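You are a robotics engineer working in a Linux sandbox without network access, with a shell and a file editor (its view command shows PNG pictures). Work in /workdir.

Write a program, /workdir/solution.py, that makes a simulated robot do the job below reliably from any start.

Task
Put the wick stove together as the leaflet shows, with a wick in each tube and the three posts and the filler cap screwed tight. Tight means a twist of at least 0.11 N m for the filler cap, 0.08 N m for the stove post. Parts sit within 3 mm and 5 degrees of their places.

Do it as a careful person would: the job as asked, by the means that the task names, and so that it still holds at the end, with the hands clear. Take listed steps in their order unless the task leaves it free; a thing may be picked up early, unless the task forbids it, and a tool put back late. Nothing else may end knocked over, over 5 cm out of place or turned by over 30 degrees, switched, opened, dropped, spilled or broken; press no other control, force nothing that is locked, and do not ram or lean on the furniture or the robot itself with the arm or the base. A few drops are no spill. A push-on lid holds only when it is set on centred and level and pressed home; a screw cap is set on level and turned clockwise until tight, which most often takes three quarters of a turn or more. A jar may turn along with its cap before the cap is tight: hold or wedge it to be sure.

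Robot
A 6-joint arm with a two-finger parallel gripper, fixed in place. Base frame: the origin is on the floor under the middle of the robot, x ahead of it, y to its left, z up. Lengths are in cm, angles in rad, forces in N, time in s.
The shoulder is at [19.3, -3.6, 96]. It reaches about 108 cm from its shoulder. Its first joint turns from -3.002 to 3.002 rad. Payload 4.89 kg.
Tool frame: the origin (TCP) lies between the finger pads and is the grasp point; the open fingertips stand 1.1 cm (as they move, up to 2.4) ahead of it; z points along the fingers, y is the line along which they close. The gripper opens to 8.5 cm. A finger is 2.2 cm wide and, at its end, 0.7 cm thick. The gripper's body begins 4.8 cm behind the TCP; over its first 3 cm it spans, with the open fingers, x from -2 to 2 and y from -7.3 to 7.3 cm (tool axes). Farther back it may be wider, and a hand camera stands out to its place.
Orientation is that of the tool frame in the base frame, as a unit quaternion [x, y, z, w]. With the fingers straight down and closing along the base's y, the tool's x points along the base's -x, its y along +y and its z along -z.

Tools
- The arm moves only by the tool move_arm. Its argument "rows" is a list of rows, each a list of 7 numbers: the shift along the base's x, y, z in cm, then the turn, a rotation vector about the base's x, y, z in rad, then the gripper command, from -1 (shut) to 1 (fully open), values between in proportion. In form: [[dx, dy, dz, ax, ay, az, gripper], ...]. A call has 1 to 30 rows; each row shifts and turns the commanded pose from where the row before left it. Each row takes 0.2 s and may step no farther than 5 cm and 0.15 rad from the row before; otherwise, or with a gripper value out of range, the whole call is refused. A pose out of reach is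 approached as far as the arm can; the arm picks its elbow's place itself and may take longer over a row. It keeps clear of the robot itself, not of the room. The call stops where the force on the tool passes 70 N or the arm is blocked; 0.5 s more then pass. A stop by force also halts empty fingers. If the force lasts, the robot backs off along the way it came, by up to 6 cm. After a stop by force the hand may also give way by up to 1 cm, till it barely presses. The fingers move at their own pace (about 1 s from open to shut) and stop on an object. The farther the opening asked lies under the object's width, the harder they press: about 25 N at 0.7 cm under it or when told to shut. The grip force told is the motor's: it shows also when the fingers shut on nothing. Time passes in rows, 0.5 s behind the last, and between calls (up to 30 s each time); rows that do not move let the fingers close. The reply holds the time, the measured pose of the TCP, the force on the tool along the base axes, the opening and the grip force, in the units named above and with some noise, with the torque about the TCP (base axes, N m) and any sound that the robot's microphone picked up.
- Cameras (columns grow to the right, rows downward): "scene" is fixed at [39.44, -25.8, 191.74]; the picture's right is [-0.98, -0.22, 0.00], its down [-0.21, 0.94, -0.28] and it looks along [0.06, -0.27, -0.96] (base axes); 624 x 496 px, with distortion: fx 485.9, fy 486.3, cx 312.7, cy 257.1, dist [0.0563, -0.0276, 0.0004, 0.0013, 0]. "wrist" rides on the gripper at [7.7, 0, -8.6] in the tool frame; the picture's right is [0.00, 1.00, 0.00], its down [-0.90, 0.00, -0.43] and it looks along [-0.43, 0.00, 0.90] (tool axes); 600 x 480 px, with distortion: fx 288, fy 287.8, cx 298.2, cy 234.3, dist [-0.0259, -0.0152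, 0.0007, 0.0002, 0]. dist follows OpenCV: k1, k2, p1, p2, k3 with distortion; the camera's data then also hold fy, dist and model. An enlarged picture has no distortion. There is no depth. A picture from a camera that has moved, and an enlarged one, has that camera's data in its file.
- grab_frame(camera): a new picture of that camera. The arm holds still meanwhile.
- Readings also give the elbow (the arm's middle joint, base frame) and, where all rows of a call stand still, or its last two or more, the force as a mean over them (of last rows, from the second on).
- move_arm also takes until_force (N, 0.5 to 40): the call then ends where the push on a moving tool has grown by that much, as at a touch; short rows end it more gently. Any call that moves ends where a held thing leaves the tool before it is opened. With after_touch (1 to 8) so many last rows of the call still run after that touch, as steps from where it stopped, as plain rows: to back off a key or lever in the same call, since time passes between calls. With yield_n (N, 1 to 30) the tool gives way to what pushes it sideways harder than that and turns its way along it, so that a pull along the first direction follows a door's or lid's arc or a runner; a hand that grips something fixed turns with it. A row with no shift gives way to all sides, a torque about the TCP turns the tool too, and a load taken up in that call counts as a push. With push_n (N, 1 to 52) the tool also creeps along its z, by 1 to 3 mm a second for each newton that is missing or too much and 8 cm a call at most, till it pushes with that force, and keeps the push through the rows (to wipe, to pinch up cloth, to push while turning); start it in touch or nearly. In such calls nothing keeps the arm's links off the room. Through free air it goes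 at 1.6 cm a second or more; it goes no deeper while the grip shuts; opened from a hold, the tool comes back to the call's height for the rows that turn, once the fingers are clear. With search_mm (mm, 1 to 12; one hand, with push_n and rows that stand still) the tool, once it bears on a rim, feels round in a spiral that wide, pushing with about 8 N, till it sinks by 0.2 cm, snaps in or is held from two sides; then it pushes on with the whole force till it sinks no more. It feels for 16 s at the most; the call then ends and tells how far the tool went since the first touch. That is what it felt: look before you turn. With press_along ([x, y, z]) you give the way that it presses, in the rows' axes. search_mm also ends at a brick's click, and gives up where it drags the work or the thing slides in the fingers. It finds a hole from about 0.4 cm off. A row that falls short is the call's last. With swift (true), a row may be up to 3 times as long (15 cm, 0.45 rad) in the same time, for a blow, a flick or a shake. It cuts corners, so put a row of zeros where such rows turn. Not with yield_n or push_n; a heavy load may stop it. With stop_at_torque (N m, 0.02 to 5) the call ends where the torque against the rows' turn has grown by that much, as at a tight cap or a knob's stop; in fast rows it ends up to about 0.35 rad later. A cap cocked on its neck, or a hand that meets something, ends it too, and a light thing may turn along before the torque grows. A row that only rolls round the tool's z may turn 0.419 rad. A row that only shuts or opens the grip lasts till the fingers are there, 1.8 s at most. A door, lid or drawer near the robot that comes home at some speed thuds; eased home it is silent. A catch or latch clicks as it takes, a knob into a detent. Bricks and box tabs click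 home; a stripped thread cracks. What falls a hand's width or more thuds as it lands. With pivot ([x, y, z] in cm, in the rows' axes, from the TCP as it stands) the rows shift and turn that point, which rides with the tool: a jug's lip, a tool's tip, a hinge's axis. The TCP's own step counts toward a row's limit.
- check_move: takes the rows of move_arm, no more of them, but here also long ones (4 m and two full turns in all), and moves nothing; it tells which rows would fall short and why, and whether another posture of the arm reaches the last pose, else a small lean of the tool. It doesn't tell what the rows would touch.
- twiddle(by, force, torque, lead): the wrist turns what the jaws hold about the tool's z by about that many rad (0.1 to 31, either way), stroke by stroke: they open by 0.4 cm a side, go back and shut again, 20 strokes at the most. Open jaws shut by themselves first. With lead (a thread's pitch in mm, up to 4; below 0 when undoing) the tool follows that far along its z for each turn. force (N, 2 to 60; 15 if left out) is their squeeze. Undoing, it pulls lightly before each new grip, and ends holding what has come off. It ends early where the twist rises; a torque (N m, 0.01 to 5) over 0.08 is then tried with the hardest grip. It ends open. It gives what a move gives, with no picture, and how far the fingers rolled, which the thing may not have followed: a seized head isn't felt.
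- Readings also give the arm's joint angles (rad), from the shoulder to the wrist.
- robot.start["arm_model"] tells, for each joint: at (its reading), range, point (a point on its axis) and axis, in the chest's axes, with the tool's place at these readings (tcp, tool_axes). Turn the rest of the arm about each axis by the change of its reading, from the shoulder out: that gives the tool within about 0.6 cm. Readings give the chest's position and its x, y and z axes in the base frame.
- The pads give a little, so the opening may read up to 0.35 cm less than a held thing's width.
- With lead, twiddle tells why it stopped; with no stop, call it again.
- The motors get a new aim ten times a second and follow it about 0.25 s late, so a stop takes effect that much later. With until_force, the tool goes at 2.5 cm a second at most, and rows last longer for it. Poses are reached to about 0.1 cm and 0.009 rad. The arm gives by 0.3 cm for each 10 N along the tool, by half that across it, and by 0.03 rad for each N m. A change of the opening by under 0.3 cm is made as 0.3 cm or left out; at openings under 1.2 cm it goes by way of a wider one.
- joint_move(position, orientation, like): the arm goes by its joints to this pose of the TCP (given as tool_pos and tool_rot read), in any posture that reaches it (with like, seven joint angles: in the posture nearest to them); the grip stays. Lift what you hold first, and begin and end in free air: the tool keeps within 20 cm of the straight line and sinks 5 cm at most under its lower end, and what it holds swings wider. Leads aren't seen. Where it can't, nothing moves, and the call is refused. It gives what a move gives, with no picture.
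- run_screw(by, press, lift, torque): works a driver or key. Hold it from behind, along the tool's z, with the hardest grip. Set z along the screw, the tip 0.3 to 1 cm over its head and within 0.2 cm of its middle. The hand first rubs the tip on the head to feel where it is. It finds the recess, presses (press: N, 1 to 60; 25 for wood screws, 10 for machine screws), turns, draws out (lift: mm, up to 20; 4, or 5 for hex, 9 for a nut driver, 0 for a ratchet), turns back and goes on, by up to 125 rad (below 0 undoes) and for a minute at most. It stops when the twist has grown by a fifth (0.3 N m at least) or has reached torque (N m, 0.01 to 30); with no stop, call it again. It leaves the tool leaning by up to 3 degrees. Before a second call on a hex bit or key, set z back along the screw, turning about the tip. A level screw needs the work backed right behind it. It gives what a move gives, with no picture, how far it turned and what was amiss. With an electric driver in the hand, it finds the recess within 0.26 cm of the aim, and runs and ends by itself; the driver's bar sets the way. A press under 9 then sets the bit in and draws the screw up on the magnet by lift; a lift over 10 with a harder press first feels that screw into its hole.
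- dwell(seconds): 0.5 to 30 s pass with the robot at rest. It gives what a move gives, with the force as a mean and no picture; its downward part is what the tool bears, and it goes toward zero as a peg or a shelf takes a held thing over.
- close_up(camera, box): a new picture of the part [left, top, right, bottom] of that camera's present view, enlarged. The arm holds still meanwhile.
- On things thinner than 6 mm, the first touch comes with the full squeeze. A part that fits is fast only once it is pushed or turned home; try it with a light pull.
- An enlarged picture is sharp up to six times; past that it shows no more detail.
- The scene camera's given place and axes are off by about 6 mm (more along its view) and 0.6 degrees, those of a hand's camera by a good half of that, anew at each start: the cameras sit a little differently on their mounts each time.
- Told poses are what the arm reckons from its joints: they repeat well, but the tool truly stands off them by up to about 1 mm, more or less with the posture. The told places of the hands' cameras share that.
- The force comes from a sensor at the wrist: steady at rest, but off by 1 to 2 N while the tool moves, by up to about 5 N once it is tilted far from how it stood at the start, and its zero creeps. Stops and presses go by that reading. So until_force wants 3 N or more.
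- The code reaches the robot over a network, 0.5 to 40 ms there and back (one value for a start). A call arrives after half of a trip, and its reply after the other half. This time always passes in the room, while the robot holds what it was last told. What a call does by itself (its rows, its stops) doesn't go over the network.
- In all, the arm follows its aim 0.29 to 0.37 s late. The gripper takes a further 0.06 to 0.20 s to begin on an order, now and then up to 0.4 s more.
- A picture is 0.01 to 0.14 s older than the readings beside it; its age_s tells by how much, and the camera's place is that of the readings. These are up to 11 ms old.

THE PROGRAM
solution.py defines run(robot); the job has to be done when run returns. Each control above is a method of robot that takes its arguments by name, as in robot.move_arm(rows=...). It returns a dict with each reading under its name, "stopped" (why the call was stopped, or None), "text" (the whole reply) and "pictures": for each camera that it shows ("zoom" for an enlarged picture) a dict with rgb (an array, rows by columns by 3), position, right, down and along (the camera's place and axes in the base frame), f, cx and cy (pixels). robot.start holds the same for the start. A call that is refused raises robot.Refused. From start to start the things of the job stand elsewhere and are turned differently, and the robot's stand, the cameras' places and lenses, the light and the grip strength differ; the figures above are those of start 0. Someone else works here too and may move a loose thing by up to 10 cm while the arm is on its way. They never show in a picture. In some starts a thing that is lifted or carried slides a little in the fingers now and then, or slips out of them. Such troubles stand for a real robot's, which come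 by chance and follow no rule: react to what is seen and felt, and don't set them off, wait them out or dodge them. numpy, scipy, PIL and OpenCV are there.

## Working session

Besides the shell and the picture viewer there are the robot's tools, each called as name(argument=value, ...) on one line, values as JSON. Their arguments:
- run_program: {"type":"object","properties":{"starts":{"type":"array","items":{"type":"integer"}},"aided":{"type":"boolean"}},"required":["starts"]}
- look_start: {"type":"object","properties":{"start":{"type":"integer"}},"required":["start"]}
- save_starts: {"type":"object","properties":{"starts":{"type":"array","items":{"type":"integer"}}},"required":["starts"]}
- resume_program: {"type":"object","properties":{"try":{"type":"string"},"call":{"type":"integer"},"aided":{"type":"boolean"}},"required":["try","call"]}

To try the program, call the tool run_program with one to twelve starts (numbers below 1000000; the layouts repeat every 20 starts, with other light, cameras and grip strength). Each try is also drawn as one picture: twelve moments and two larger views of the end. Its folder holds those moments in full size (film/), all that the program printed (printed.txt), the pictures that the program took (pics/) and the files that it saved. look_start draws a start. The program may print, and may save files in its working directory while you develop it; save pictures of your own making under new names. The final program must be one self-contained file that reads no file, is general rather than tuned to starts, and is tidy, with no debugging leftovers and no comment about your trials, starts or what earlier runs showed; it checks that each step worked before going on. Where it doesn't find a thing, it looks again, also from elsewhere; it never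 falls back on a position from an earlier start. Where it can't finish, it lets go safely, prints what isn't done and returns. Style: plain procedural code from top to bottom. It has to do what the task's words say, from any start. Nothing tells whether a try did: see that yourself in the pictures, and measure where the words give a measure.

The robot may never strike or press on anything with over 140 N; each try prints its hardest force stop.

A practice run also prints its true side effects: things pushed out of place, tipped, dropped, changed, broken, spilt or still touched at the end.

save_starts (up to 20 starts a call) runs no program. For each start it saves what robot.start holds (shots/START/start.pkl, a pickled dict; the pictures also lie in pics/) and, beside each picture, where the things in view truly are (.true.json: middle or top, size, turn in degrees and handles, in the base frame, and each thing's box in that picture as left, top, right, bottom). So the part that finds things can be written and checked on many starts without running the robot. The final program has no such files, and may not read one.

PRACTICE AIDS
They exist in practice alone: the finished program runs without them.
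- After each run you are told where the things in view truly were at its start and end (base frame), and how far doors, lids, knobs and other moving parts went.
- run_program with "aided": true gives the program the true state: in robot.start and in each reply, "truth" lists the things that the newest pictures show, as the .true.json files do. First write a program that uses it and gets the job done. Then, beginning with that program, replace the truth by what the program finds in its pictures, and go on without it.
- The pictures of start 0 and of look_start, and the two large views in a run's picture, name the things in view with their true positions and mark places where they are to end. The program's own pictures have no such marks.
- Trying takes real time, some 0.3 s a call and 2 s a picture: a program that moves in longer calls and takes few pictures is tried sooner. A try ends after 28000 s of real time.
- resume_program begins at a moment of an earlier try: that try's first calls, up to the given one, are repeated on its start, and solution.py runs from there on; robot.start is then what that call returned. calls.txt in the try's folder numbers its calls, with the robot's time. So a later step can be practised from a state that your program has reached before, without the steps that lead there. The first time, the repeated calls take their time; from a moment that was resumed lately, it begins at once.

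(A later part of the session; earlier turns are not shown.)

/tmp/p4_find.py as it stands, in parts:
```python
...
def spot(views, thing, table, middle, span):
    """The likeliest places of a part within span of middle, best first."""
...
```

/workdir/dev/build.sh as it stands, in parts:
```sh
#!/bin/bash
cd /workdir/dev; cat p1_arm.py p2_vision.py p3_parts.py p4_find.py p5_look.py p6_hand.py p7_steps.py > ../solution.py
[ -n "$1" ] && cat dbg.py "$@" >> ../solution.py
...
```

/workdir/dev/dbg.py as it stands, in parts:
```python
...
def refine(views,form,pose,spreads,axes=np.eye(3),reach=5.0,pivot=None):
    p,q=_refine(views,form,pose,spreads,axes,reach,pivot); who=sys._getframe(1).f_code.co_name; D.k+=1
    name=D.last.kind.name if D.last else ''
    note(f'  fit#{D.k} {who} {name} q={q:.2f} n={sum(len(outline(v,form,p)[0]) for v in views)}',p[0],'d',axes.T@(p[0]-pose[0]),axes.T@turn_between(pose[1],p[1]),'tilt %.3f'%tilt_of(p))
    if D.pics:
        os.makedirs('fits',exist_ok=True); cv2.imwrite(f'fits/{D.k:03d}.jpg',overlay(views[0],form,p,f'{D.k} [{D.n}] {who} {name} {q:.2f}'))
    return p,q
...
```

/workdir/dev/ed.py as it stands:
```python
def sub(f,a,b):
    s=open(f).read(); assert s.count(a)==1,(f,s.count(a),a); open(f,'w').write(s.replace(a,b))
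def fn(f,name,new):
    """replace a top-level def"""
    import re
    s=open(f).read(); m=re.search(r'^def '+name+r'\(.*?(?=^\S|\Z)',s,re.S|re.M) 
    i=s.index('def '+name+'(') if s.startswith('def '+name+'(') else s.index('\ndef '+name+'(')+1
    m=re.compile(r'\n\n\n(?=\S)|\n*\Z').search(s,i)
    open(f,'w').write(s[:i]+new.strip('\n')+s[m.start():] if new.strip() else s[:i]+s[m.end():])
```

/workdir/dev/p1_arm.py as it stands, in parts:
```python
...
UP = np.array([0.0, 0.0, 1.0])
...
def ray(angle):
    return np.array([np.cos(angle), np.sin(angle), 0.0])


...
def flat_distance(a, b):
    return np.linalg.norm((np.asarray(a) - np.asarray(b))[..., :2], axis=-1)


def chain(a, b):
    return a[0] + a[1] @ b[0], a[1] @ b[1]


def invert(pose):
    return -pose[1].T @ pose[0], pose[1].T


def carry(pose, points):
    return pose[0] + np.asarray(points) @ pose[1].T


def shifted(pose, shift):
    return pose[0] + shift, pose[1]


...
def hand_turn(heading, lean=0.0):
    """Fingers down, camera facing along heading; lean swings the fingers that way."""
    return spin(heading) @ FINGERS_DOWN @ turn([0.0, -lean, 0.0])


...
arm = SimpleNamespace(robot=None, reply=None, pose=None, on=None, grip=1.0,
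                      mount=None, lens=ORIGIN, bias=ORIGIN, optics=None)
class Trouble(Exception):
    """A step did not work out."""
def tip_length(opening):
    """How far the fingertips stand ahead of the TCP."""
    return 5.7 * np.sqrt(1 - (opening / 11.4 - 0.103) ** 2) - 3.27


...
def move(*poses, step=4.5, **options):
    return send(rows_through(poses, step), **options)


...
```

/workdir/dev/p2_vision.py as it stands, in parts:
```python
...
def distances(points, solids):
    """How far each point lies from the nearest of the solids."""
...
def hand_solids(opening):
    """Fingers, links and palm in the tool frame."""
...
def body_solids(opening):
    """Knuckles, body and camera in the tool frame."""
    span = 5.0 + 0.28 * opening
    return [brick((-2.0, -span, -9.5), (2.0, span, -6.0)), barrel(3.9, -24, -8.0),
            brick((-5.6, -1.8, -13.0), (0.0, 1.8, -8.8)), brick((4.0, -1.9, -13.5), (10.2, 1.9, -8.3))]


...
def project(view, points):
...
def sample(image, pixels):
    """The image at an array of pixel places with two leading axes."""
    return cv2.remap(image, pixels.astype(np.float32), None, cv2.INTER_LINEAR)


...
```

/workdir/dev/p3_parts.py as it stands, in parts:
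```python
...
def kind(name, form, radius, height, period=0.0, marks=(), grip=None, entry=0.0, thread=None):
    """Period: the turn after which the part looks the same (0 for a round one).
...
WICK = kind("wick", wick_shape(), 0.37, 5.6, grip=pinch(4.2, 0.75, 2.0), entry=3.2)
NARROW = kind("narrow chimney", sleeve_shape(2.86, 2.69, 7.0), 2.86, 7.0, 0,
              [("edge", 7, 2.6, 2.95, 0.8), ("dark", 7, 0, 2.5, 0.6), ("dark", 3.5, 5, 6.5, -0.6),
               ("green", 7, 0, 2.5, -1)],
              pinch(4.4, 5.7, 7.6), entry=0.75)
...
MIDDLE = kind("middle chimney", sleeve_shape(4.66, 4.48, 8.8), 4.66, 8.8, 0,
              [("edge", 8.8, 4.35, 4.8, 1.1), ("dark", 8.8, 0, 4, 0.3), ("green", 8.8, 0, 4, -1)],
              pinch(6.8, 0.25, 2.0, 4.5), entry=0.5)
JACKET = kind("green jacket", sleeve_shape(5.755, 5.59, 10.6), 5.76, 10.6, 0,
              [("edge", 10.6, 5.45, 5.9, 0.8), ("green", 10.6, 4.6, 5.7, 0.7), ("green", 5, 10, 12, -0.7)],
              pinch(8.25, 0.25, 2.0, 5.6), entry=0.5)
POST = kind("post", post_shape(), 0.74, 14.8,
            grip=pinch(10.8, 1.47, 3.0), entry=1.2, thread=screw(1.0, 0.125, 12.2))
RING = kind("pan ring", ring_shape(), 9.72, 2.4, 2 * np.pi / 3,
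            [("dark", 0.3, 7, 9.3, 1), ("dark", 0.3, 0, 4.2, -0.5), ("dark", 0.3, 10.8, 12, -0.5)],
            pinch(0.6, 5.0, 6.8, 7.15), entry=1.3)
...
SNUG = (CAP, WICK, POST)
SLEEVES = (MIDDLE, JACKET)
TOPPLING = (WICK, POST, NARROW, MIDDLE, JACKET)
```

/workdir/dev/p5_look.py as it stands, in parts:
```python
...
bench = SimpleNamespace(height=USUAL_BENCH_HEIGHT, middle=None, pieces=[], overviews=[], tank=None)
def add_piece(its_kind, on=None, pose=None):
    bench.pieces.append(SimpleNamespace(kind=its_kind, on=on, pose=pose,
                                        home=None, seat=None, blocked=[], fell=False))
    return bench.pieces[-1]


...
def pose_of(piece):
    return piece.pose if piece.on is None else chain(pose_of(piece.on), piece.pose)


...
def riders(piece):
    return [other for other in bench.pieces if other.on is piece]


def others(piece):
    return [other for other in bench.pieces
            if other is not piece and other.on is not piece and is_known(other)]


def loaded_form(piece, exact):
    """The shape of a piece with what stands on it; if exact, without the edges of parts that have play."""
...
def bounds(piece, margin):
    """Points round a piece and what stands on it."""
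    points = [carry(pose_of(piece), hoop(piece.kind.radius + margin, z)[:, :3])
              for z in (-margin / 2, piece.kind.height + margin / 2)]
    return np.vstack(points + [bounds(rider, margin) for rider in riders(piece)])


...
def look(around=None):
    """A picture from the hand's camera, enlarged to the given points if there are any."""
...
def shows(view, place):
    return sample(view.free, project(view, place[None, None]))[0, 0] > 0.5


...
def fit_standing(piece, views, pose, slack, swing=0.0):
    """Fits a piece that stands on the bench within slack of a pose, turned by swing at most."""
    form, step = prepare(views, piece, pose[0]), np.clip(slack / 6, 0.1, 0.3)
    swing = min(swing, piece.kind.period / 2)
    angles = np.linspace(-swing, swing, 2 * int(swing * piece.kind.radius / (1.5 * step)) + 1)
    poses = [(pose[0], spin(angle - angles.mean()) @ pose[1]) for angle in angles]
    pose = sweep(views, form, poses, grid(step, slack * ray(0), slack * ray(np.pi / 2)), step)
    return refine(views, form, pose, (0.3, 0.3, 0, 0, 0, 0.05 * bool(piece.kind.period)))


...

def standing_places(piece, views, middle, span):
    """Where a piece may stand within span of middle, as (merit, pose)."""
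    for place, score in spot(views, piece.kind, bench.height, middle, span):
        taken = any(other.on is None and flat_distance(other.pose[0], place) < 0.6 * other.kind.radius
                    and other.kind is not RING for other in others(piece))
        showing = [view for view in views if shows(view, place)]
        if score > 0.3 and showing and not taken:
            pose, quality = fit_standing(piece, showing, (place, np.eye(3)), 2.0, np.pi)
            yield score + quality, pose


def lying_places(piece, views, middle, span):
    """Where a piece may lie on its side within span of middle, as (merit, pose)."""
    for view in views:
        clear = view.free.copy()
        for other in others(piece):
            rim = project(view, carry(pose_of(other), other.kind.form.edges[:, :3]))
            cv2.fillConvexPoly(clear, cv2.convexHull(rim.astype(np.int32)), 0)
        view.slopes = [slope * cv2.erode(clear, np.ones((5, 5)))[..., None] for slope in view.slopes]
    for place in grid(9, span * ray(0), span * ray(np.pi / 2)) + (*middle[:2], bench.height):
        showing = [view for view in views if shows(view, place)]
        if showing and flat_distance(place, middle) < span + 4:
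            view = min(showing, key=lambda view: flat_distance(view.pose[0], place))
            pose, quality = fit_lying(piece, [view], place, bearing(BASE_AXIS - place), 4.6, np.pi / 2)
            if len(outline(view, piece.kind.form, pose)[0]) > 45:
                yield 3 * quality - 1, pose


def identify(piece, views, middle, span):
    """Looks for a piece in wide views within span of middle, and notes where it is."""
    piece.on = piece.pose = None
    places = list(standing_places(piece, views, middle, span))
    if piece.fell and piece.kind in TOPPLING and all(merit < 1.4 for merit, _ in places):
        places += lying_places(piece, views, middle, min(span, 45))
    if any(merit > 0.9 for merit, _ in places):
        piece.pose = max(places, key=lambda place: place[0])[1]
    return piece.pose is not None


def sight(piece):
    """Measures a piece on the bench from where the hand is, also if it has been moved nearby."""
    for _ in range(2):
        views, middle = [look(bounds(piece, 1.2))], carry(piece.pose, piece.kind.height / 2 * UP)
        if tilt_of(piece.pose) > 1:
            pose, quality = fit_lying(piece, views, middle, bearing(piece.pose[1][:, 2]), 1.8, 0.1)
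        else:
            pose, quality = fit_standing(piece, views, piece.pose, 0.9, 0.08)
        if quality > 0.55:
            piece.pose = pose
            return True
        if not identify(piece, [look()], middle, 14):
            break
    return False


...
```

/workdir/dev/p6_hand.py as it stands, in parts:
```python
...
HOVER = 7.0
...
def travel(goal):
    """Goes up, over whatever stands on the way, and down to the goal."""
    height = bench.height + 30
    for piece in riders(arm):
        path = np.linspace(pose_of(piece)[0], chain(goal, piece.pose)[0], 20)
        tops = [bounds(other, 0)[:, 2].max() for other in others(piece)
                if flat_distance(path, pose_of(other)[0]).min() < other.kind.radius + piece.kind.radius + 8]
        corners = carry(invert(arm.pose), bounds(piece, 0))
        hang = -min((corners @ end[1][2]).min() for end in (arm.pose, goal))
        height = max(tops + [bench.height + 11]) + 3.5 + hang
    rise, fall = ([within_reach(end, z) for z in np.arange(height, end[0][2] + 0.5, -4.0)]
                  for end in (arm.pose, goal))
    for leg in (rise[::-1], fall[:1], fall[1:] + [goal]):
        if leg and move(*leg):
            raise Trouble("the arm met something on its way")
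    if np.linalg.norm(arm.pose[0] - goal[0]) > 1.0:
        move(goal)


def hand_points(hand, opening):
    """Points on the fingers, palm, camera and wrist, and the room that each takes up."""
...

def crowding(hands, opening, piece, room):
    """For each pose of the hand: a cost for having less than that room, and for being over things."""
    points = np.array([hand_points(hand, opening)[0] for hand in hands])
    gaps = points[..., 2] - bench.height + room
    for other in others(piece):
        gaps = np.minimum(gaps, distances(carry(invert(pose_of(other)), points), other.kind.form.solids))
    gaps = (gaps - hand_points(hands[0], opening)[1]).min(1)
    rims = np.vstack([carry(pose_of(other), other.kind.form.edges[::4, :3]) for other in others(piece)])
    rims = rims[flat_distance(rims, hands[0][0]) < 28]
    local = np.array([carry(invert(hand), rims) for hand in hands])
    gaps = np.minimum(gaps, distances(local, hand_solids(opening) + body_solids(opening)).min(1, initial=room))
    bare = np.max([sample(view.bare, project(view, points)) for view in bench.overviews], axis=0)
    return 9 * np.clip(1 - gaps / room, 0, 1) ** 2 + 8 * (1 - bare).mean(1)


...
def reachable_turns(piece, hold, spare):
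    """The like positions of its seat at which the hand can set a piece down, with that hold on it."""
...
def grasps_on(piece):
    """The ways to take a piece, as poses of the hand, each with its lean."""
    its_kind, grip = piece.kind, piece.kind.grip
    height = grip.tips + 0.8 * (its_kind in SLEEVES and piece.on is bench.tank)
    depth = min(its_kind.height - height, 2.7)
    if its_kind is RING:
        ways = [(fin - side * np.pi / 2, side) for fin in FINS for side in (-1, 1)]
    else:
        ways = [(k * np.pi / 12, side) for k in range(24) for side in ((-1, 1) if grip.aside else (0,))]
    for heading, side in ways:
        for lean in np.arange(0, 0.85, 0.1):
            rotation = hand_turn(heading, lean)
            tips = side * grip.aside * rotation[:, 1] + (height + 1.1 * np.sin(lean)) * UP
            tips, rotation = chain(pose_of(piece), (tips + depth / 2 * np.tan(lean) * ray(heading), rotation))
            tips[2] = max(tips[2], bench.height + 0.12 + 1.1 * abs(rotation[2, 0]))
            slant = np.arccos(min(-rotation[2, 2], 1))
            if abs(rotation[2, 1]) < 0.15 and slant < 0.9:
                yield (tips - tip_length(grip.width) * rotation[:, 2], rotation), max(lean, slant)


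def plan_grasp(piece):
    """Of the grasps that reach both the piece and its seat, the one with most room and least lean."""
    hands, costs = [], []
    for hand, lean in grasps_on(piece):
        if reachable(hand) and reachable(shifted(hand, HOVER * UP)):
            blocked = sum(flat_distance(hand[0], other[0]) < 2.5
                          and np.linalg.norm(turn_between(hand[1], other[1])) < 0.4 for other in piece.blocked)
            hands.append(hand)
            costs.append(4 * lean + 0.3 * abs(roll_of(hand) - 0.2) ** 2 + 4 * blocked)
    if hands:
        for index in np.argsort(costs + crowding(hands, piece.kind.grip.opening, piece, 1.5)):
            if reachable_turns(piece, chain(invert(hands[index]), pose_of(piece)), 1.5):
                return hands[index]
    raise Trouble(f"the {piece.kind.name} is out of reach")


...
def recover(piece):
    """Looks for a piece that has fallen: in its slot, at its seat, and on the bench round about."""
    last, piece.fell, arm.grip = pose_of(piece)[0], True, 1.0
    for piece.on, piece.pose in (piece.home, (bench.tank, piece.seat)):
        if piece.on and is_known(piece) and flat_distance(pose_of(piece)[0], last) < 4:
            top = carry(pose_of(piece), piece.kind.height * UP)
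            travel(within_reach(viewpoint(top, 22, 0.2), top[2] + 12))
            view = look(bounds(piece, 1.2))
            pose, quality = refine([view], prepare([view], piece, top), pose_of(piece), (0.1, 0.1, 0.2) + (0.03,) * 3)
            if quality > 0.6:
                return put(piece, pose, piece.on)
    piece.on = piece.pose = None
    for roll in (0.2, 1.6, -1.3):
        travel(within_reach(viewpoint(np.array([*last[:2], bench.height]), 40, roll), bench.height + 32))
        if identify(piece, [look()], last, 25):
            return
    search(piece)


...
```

```bash
cd /workdir; sed -n '/^\[479\]/,/^\[553\]/p' runs/039_start18/log.txt | cut -c1-300 | grep -v "fit_standing post q\|fit_lying" | head -70; grep -c fit_lying runs/039_start18/log.txt
```

```text
[479]   twiddle {'by': -4.0, 'force': 20, 'torque': 0.3, 'lead': -1.0} 0 z 94.16 F [0.1, 0.1, -0.5] T [-0.02, 0.01, -0.01] w 2.24 mean force: [0.27, 0.01, -0.6] fingers rolled: -3.997 strokes: 2
[480]   twiddle {'by': -4.0, 'force': 20, 'torque': 0.3, 'lead': -1.0} 0 z 94.23 F [0.6, 0.3, -0.4] T [-0.03, 0.08, -0.01] w 2.27 mean force: [0.4, 0.34, -0.42] fingers rolled: -3.997 strokes: 3
[481]   twiddle {'by': -4.0, 'force': 20, 'torque': 0.3, 'lead': -1.0} 0 z 94.31 F [0.2, 0.3, -0.5] T [-0.07, 0.0, -0.01] w 2.24 mean force: [0.05, 0.19, -0.48] fingers rolled: -3.997 strokes: 3
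[482]   twiddle {'by': -4.0, 'force': 20, 'torque': 0.3, 'lead': -1.0} 0 z 94.36 F [0.2, 0.1, -0.5] T [-0.01, 0.01, 0.01] w 2.27 mean force: [0.09, 0.0, -0.35] fingers rolled: -3.997 strokes: 3
[483]   twiddle {'by': -4.0, 'force': 20, 'torque': 0.3, 'lead': -1.0} 0 z 94.43 F [0.1, 0.0, -0.2] T [-0.01, 0.05, 0.0] w 2.27 mean force: [0.28, 0.26, -0.22] fingers rolled: -3.997 strokes: 2
[484]   twiddle {'by': -4.0, 'force': 20, 'torque': 0.3, 'lead': -1.0} 0 z 94.91 F [0.2, 0.3, -1.2] T [-0.09, 0.0, -0.01] w 1.49 fingers rolled: -3.997 strokes: 3 stopped: it has come off its thread and is still held
[486]   move_arm {'until_force': 8} 9 z 98.91 F [0.3, 0.3, -1.3] T [-0.06, 0.05, 0.01] w 1.49 
[487]   fit#14 check_hold post q=0.63 n=130 [ 50.087 -60.845  84.173] d [ 0.222  0.087 -0.002] [-0.001  0.016 -0.001] tilt 0.015
[487]   fit#15 check_hold post q=0.77 n=130 [ 50.119 -60.887  83.974] d [ 0.118 -0.013 -0.004] [-0.001  0.009 -0.   ] tilt 0.008
[492]   move_arm {'until_force': 4} 20 z 88.34 F [0.2, 0.0, 0.2] T [-0.04, 0.0, 0.02] w 1.49 stopped in row 20: the force on the tool changed by as much as was asked; the commanded pose now lies on the row's line, as far along as the tool got
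[494] PLAN_GRASP post [ 30.099 -80.641  86.682] lean 0.00 roll -0.07
[498]   fit#16 fit_standing post block q=0.86 n=520 [ 33.402 -76.877  72.954] d [-0.019  0.026  0.   ] [ 0.     0.    -0.003] tilt 0.000
[500]   move_arm {'until_force': 6} 8 z 86.73 F [0.2, 0.0, -0.3] T [-0.01, 0.02, 0.01] w 2.97 
[505]   move_arm {'until_force': 8} 9 z 90.68 F [0.2, 0.2, -1.3] T [-0.04, -0.01, -0.02] w 1.49 
[506]   fit#17 check_hold post q=0.38 n=116 [ 30.109 -80.49   77.392] d [0.068 0.084 0.   ] [-0.004  0.004  0.   ] tilt 0.005
[506]   fit#18 check_hold post q=0.79 n=117 [ 30.093 -80.492  77.389] d [ 0.017 -0.032  0.004] [0.004 0.002 0.   ] tilt 0.007
[513]   move_arm {} 1 z 89.76 F [-0.5, -0.5, -0.2] T [0.02, -0.09, 0.0] w 0.0 mean force: [-0.66, -0.38, -0.21] heard: thud
[513] STATE s18 call 513 t 911 real 418
[513] STEP 18 post
[516] IDENTIFY post (array([ 20.849, -90.457,  73.694]), np.float64(1.6))
[516] PLAN_GRASP post [ 30.054 -80.884  75.582] lean 0.77 roll 2.25
[520] IDENTIFY post False
[527] IDENTIFY post (array([ 80.409, -51.129,  73.694]), np.float64(1.6))
[527] PLAN_GRASP post [ 70.968 -60.471  75.582] lean 0.77 roll -1.46
[529]   move_arm {} 6 z 89.27 F [2.2, -1.2, -3.2] T [0.21, 0.01, 0.2] w 3.05 stops so far: 1, the hardest at 193 N stopped in row 6: the force on the tool passed its limit at 193 N (the readings are from after the stop); the commanded pose is now the measured one
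[529] TROUBLE the arm met something on its way
[533]   fit#155 fit_standing tank q=0.27 n=473 [ 58.852 -59.299  72.961] d [-0.01   0.079  0.   ] [ 0.     0.    -0.005] tilt 0.000
[534] IDENTIFY tank False
[542]   fit#156 fit_standing tank q=0.68 n=2752 [ 53.821 -56.886  72.954] d [ 0.021 -0.125  0.   ] [ 0.     0.    -0.009] tilt 0.000
[542] IDENTIFY tank (array([ 53.821, -56.886,  72.954]), np.float64(0.0))
[544]   fit#157 fit_standing tank q=0.54 n=1134 [ 53.965 -56.82   72.954] d [-0.006  0.065  0.   ] [ 0.     0.    -0.006] tilt 0.000
[545]   fit#158 fit_standing tank q=0.63 n=1125 [ 53.88  -56.875  72.954] d [0.059 0.01  0.   ] [0.    0.    0.023] tilt 0.000
[545] IDENTIFY tank (array([ 53.88 , -56.875,  72.954]), np.float64(0.0))
[546]   fit#159 fit_standing tank q=0.52 n=1132 [ 53.931 -56.823  72.954] d [0.051 0.052 0.   ] [0.    0.    0.004] tilt 0.000
[547]   fit#160 fit_standing tank q=0.60 n=1119 [ 53.9   -56.876  72.954] d [ 0.02  -0.001  0.   ] [0.    0.    0.055] tilt 0.000
[547] IDENTIFY tank (array([ 53.9  , -56.876,  72.954]), np.float64(0.0))
[549]   fit#161 fit_standing tank q=0.49 n=1141 [ 53.995 -56.891  72.954] d [-0.055 -0.015  0.   ] [ 0.     0.    -0.012] tilt 0.000
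[550]   fit#162 fit_standing tank q=0.56 n=1117 [ 53.872 -56.827  72.954] d [-0.028  0.05   0.   ] [ 0.     0.    -0.023] tilt 0.000
[550] IDENTIFY tank (array([ 53.872, -56.827,  72.954]), np.float64(0.0))
[551]   fit#163 fit_standing tank q=0.51 n=1116 [ 53.987 -56.878  72.954] d [-0.035 -0.052  0.   ] [ 0.     0.    -0.014] tilt 0.000
[552]   fit#164 fit_standing tank q=0.56 n=1117 [ 53.877 -56.822  72.954] d [0.004 0.004 0.   ] [0.    0.    0.023] tilt 0.000
[552] IDENTIFY tank (array([ 53.877, -56.822,  72.954]), np.float64(0.0))
[552] TROUBLE the tank could not be measured
[554]   fit#165 fit_standing tank q=0.52 n=1118 [ 53.827 -56.878  72.954] d [-0.05  -0.056  0.   ] [ 0.     0.    -0.016] tilt 0.000
[555]   fit#166 fit_standing tank q=0.61 n=1116 [ 53.893 -56.823  72.954] d [ 0.016 -0.001  0.   ] [ 0.     0.    -0.031] tilt 0.000
[555] IDENTIFY tank (array([ 53.893, -56.823,  72.954]), np.float64(0.0))
[556]   fit#167 fit_standing tank q=0.54 n=1119 [ 53.946 -56.807  72.954] d [0.053 0.017 0.   ] [0.    0.    0.002] tilt 0.000
[557]   fit#168 fit_standing tank q=0.60 n=1114 [ 53.89  -56.825  72.954] d [-0.002 -0.001  0.   ] [ 0.     0.    -0.031] tilt 0.000
[557] IDENTIFY tank (array([ 53.89 , -56.825,  72.954]), np.float64(0.0))
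[559]   fit#169 fit_standing tank q=0.51 n=1132 [ 53.943 -56.828  72.954] d [ 0.053 -0.003  0.   ] [ 0.     0.    -0.011] tilt 0.000
[560]   fit#170 fit_standing tank q=0.59 n=1121 [ 53.911 -56.883  72.954] d [ 0.021 -0.058  0.   ] [ 0.    0.   -0.01] tilt 0.000
[560] IDENTIFY tank (array([ 53.911, -56.883,  72.954]), np.float64(0.0))
[561]   fit#171 fit_standing tank q=0.53 n=1118 [ 53.939 -56.845  72.954] d [0.028 0.038 0.   ] [ 0.     0.    -0.001] tilt 0.000
[562]   fit#172 fit_standing tank q=0.59 n=1122 [ 53.906 -56.887  72.954] d [-0.005 -0.004  0.   ] [0.    0.    0.032] tilt 0.000
[562] IDENTIFY tank (array([ 53.906, -56.887,  72.954]), np.float64(0.0))
[564]   fit#173 fit_standing tank q=0.46 n=1123 [ 53.884 -56.694  72.954] d [-0.022  0.043  0.   ] [0.   0.   0.01] tilt 0.000
[565]   fit#174 fit_standing tank q=0.59 n=1130 [ 53.942 -56.759  72.954] d [ 0.036 -0.158  0.   ] [0.    0.    0.004] tilt 0.000
[565] IDENTIFY tank (array([ 53.942, -56.759,  72.954]), np.float64(0.0))
[566]   fit#175 fit_standing tank q=0.48 n=1136 [ 53.97  -56.852  72.954] d [0.028 0.057 0.   ] [ 0.    0.   -0.02] tilt 0.000
[567]   fit#176 fit_standing tank q=0.55 n=1117 [ 53.872 -56.799  72.954] d [-0.07 -0.04  0.  ] [0.    0.    0.008] tilt 0.000
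[567] IDENTIFY tank (array([ 53.872, -56.799,  72.954]), np.float64(0.0))
[567] TROUBLE the tank could not be measured
[569]   fit#177 fit_standing tank q=0.54 n=1122 [ 53.842 -56.874  72.954] d [-0.031 -0.076  0.   ] [ 0.     0.    -0.004] tilt 0.000
[570]   fit#178 fit_standing tank q=0.57 n=1118 [ 53.914 -56.805  72.954] d [ 0.042 -0.006  0.   ] [ 0.     0.    -0.028] tilt 0.000
[570] IDENTIFY tank (array([ 53.914, -56.805,  72.954]), np.float64(0.0))
[571]   fit#179 fit_standing tank q=0.54 n=1119 [ 53.98  -56.83   72.954] d [ 0.065 -0.026  0.   ] [0.    0.    0.001] tilt 0.000
[572]   fit#180 fit_standing tank q=0.58 n=1147 [ 53.748 -56.84   72.954] d [ 0.119 -0.035  0.   ] [0.    0.    0.017] tilt 0.000
[572] IDENTIFY tank (array([ 53.748, -56.84 ,  72.954]), np.float64(0.0))
[574]   fit#181 fit_standing tank q=0.53 n=1143 [ 53.938 -56.837  72.954] d [0.04  0.003 0.   ] [ 0.     0.    -0.012] tilt 0.000
[575]   fit#182 fit_standing tank q=0.61 n=1134 [ 53.744 -56.876  72.954] d [ 0.068 -0.036  0.   ] [ 0.     0.    -0.019] tilt 0.000
136
```

View /workdir/runs/039_start18/film.png

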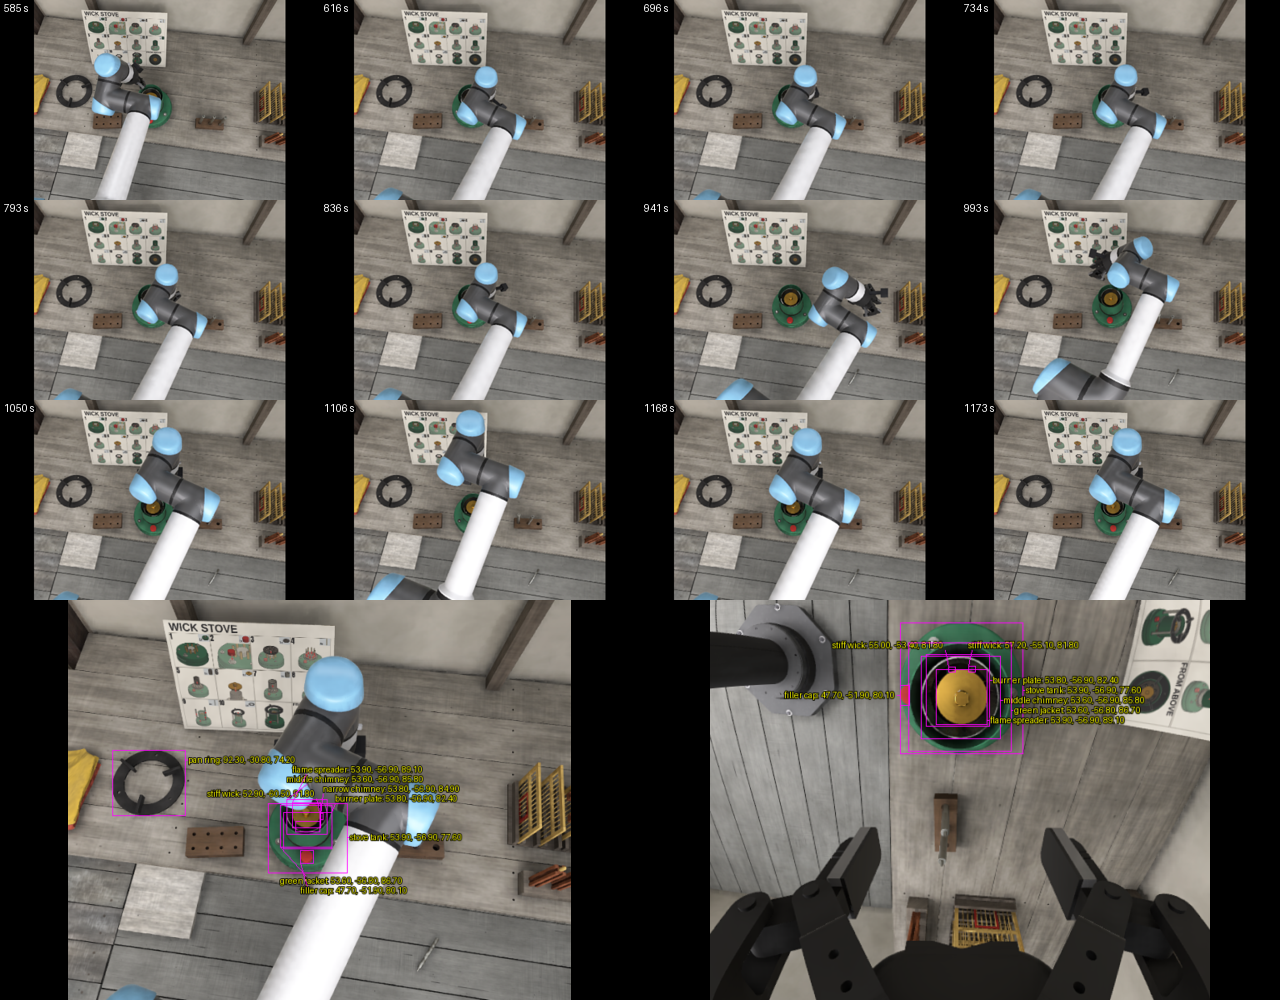

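```bash
cd /workdir; grep -h PLAN_GRASP runs/032*/log.txt runs/025*/log.txt runs/026*/log.txt | grep -o "PLAN_GRASP [a-z ]*\[\|lean [0-9.]*" | paste - - | sort | uniq -c | grep -v "lean 0.00"
mkdir -p bak/039; cp dev/p*.py dev/dbg.py bak/039/
```

```text
      1 PLAN_GRASP burner plate [	lean 0.10
      5 PLAN_GRASP filler cap [	lean 0.30
      1 PLAN_GRASP filler cap [	lean 0.40
      2 PLAN_GRASP green jacket [	lean 0.10
      2 PLAN_GRASP green jacket [	lean 0.20
      3 PLAN_GRASP green jacket [	lean 0.30
      4 PLAN_GRASP green jacket [	lean 0.40
      2 PLAN_GRASP green jacket [	lean 0.50
      2 PLAN_GRASP green jacket [	lean 0.60
      2 PLAN_GRASP middle chimney [	lean 0.10
      1 PLAN_GRASP middle chimney [	lean 0.20
      1 PLAN_GRASP pan ring [	lean 0.10
      1 PLAN_GRASP pan ring [	lean 0.20
      1 PLAN_GRASP post [	lean 
```

```bash
cd /workdir/dev; python3 - <<'E'
from ed import *
f='p5_look.py'
fn(f,'fit_lying',''); fn(f,'lying_places',''); fn(f,'standing_places','')
fn(f,'identify','''
def identify(piece, views, middle, span):
    """Looks for a piece in wide views within span of middle, and notes where it stands."""
    piece.on, piece.pose, best = None, None, 0.9
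    for place, score in spot(views, piece.kind, bench.height, middle, span):
        taken = any(other.on is None and flat_distance(other.pose[0], place) < 0.6 * other.kind.radius
                    and other.kind is not RING for other in others(piece))
        showing = [view for view in views if shows(view, place)]
        if score > 0.3 and showing and not taken:
            pose, quality = fit_standing(piece, showing, (place, np.eye(3)), 2.0, np.pi)
            if score + quality > best:
                piece.pose, best = pose, score + quality
    return piece.pose is not None
''')
fn(f,'sight','''
def sight(piece):
    """Measures a piece on the bench from where the hand is, also if it has been moved nearby."""
    for _ in range(2):
        pose, quality = fit_standing(piece, [look(bounds(piece, 1.2))], piece.pose, 0.9, 0.08)
        if quality > 0.55:
            piece.pose = pose
            return True
        if not identify(piece, [look()], piece.pose[0], 14):
            break
    return False
''')
sub(f,'''    return refine(views, form, pose, (0.3, 0.3, 0, 0, 0, 0.05 * bool(piece.kind.period)))
''','''    spreads = (0.3, 0.3, 0, 0, 0, 0.05 * bool(piece.kind.period))
    pose, quality = refine(views, form, pose, spreads)
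    if 0.4 < quality < 0.65 and any(rider.kind not in SNUG for rider in riders(piece)):
        return refine(views, loaded_form(piece, True), pose, spreads)
    return pose, quality
''')
sub(f,'''    bench.pieces.append(SimpleNamespace(kind=its_kind, on=on, pose=pose,
                                        home=None, seat=None, blocked=[], fell=False))''','''    bench.pieces.append(SimpleNamespace(kind=its_kind, on=on, pose=pose, home=None, seat=None, blocked=[]))''')
sub('p3_parts.py','TOPPLING = (WICK, POST, NARROW, MIDDLE, JACKET)\n','')
f='p6_hand.py'
sub(f,'''    for leg in (rise[::-1], fall[:1], fall[1:] + [goal]):
        if leg and move(*leg):
            raise Trouble("the arm met something on its way")
''','''    legs = ((rise[::-1], {}), (fall[:1], {}), (fall[1:] + [goal], {"until_force": 15} if fall else {}))
    for leg, guard in legs:
        if leg and move(*leg, **guard):
            raise Trouble("the arm met something on its way")
''')
fn(f,'crowding','''
def room_round(hands, opening, piece):
    """For each pose of the hand: how near it comes to the other pieces."""
    points = np.array([hand_points(hand, opening)[0] for hand in hands])
    gaps = points[..., 2] - bench.height + 1.5
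    for other in others(piece):
        gaps = np.minimum(gaps, distances(carry(invert(pose_of(other)), points), other.kind.form.solids))
    gaps = (gaps - hand_points(hands[0], opening)[1]).min(1)
    rims = np.vstack([carry(pose_of(other), other.kind.form.edges[::4, :3]) for other in others(piece)])
    local = np.array([carry(invert(hand), rims[flat_distance(rims, hands[0][0]) < 28]) for hand in hands])
    return np.minimum(gaps, distances(local, hand_solids(opening) + body_solids(opening)).min(1, initial=np.inf))


def crowding(hands, opening, piece, room):
    """For each pose of the hand: a cost for having less than that room, and for being over things."""
    points = np.array([hand_points(hand, opening)[0] for hand in hands])
    bare = np.max([sample(view.bare, project(view, points)) for view in bench.overviews], axis=0)
    return 9 * np.clip(1 - room_round(hands, opening, piece) / room, 0, 1) ** 2 + 8 * (1 - bare).mean(1)
''')
sub(f,'''        for lean in np.arange(0, 0.85, 0.1):
            rotation = hand_turn(heading, lean)
            tips = side * grip.aside * rotation[:, 1] + (height + 1.1 * np.sin(lean)) * UP
            tips, rotation = chain(pose_of(piece), (tips + depth / 2 * np.tan(lean) * ray(heading), rotation))
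            tips[2] = max(tips[2], bench.height + 0.12 + 1.1 * abs(rotation[2, 0]))
            slant = np.arccos(min(-rotation[2, 2], 1))
            if abs(rotation[2, 1]) < 0.15 and slant < 0.9:
                yield (tips - tip_length(grip.width) * rotation[:, 2], rotation), max(lean, slant)
''','''        for lean in np.arange(0, 0.75, 0.1):
            rotation = hand_turn(heading, lean)
            tips = side * grip.aside * rotation[:, 1] + (height + 1.1 * np.sin(lean)) * UP
            tips += depth / 2 * np.tan(lean) * ray(heading)
            yield chain(pose_of(piece), (tips - tip_length(grip.width) * rotation[:, 2], rotation)), lean
''')
sub(f,'''    if hands:
        for index in np.argsort(costs + crowding(hands, piece.kind.grip.opening, piece, 1.5)):
            if reachable_turns(piece, chain(invert(hands[index]), pose_of(piece)), 1.5):
                return hands[index]
''','''    opening = piece.kind.grip.opening
    for index in np.argsort(costs + crowding(hands, opening, piece, 1.5)) if hands else ():
        hand = hands[index]
        if (room_round([shifted(hand, HOVER * UP)], opening, piece)[0] > 0.3
                and reachable_turns(piece, chain(invert(hand), pose_of(piece)), 1.5)):
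            return hand
''')
sub(f,'last, piece.fell, arm.grip = pose_of(piece)[0], True, 1.0','last, arm.grip = pose_of(piece)[0], 1.0')
E
cat p6_hand.py | sed -n 14,36p; grep -n "fell\|lying\|TOPPL" p*.py; ./build.sh e0.py
```

```text
def travel(goal):
    """Goes up, over whatever stands on the way, and down to the goal."""
    height = bench.height + 30
    for piece in riders(arm):
        path = np.linspace(pose_of(piece)[0], chain(goal, piece.pose)[0], 20)
        tops = [bounds(other, 0)[:, 2].max() for other in others(piece)
                if flat_distance(path, pose_of(other)[0]).min() < other.kind.radius + piece.kind.radius + 8]
        corners = carry(invert(arm.pose), bounds(piece, 0))
        hang = -min((corners @ end[1][2]).min() for end in (arm.pose, goal))
        height = max(tops + [bench.height + 11]) + 3.5 + hang
    rise, fall = ([within_reach(end, z) for z in np.arange(height, end[0][2] + 0.5, -4.0)]
                  for end in (arm.pose, goal))
    legs = ((rise[::-1], {}), (fall[:1], {}), (fall[1:] + [goal], {"until_force": 15} if fall else {}))
    for leg, guard in legs:
        if leg and move(*leg, **guard):
            raise Trouble("the arm met something on its way")
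    if np.linalg.norm(arm.pose[0] - goal[0]) > 1.0:
        move(goal)


def hand_points(hand, opening):
1501 ../solution.py
```

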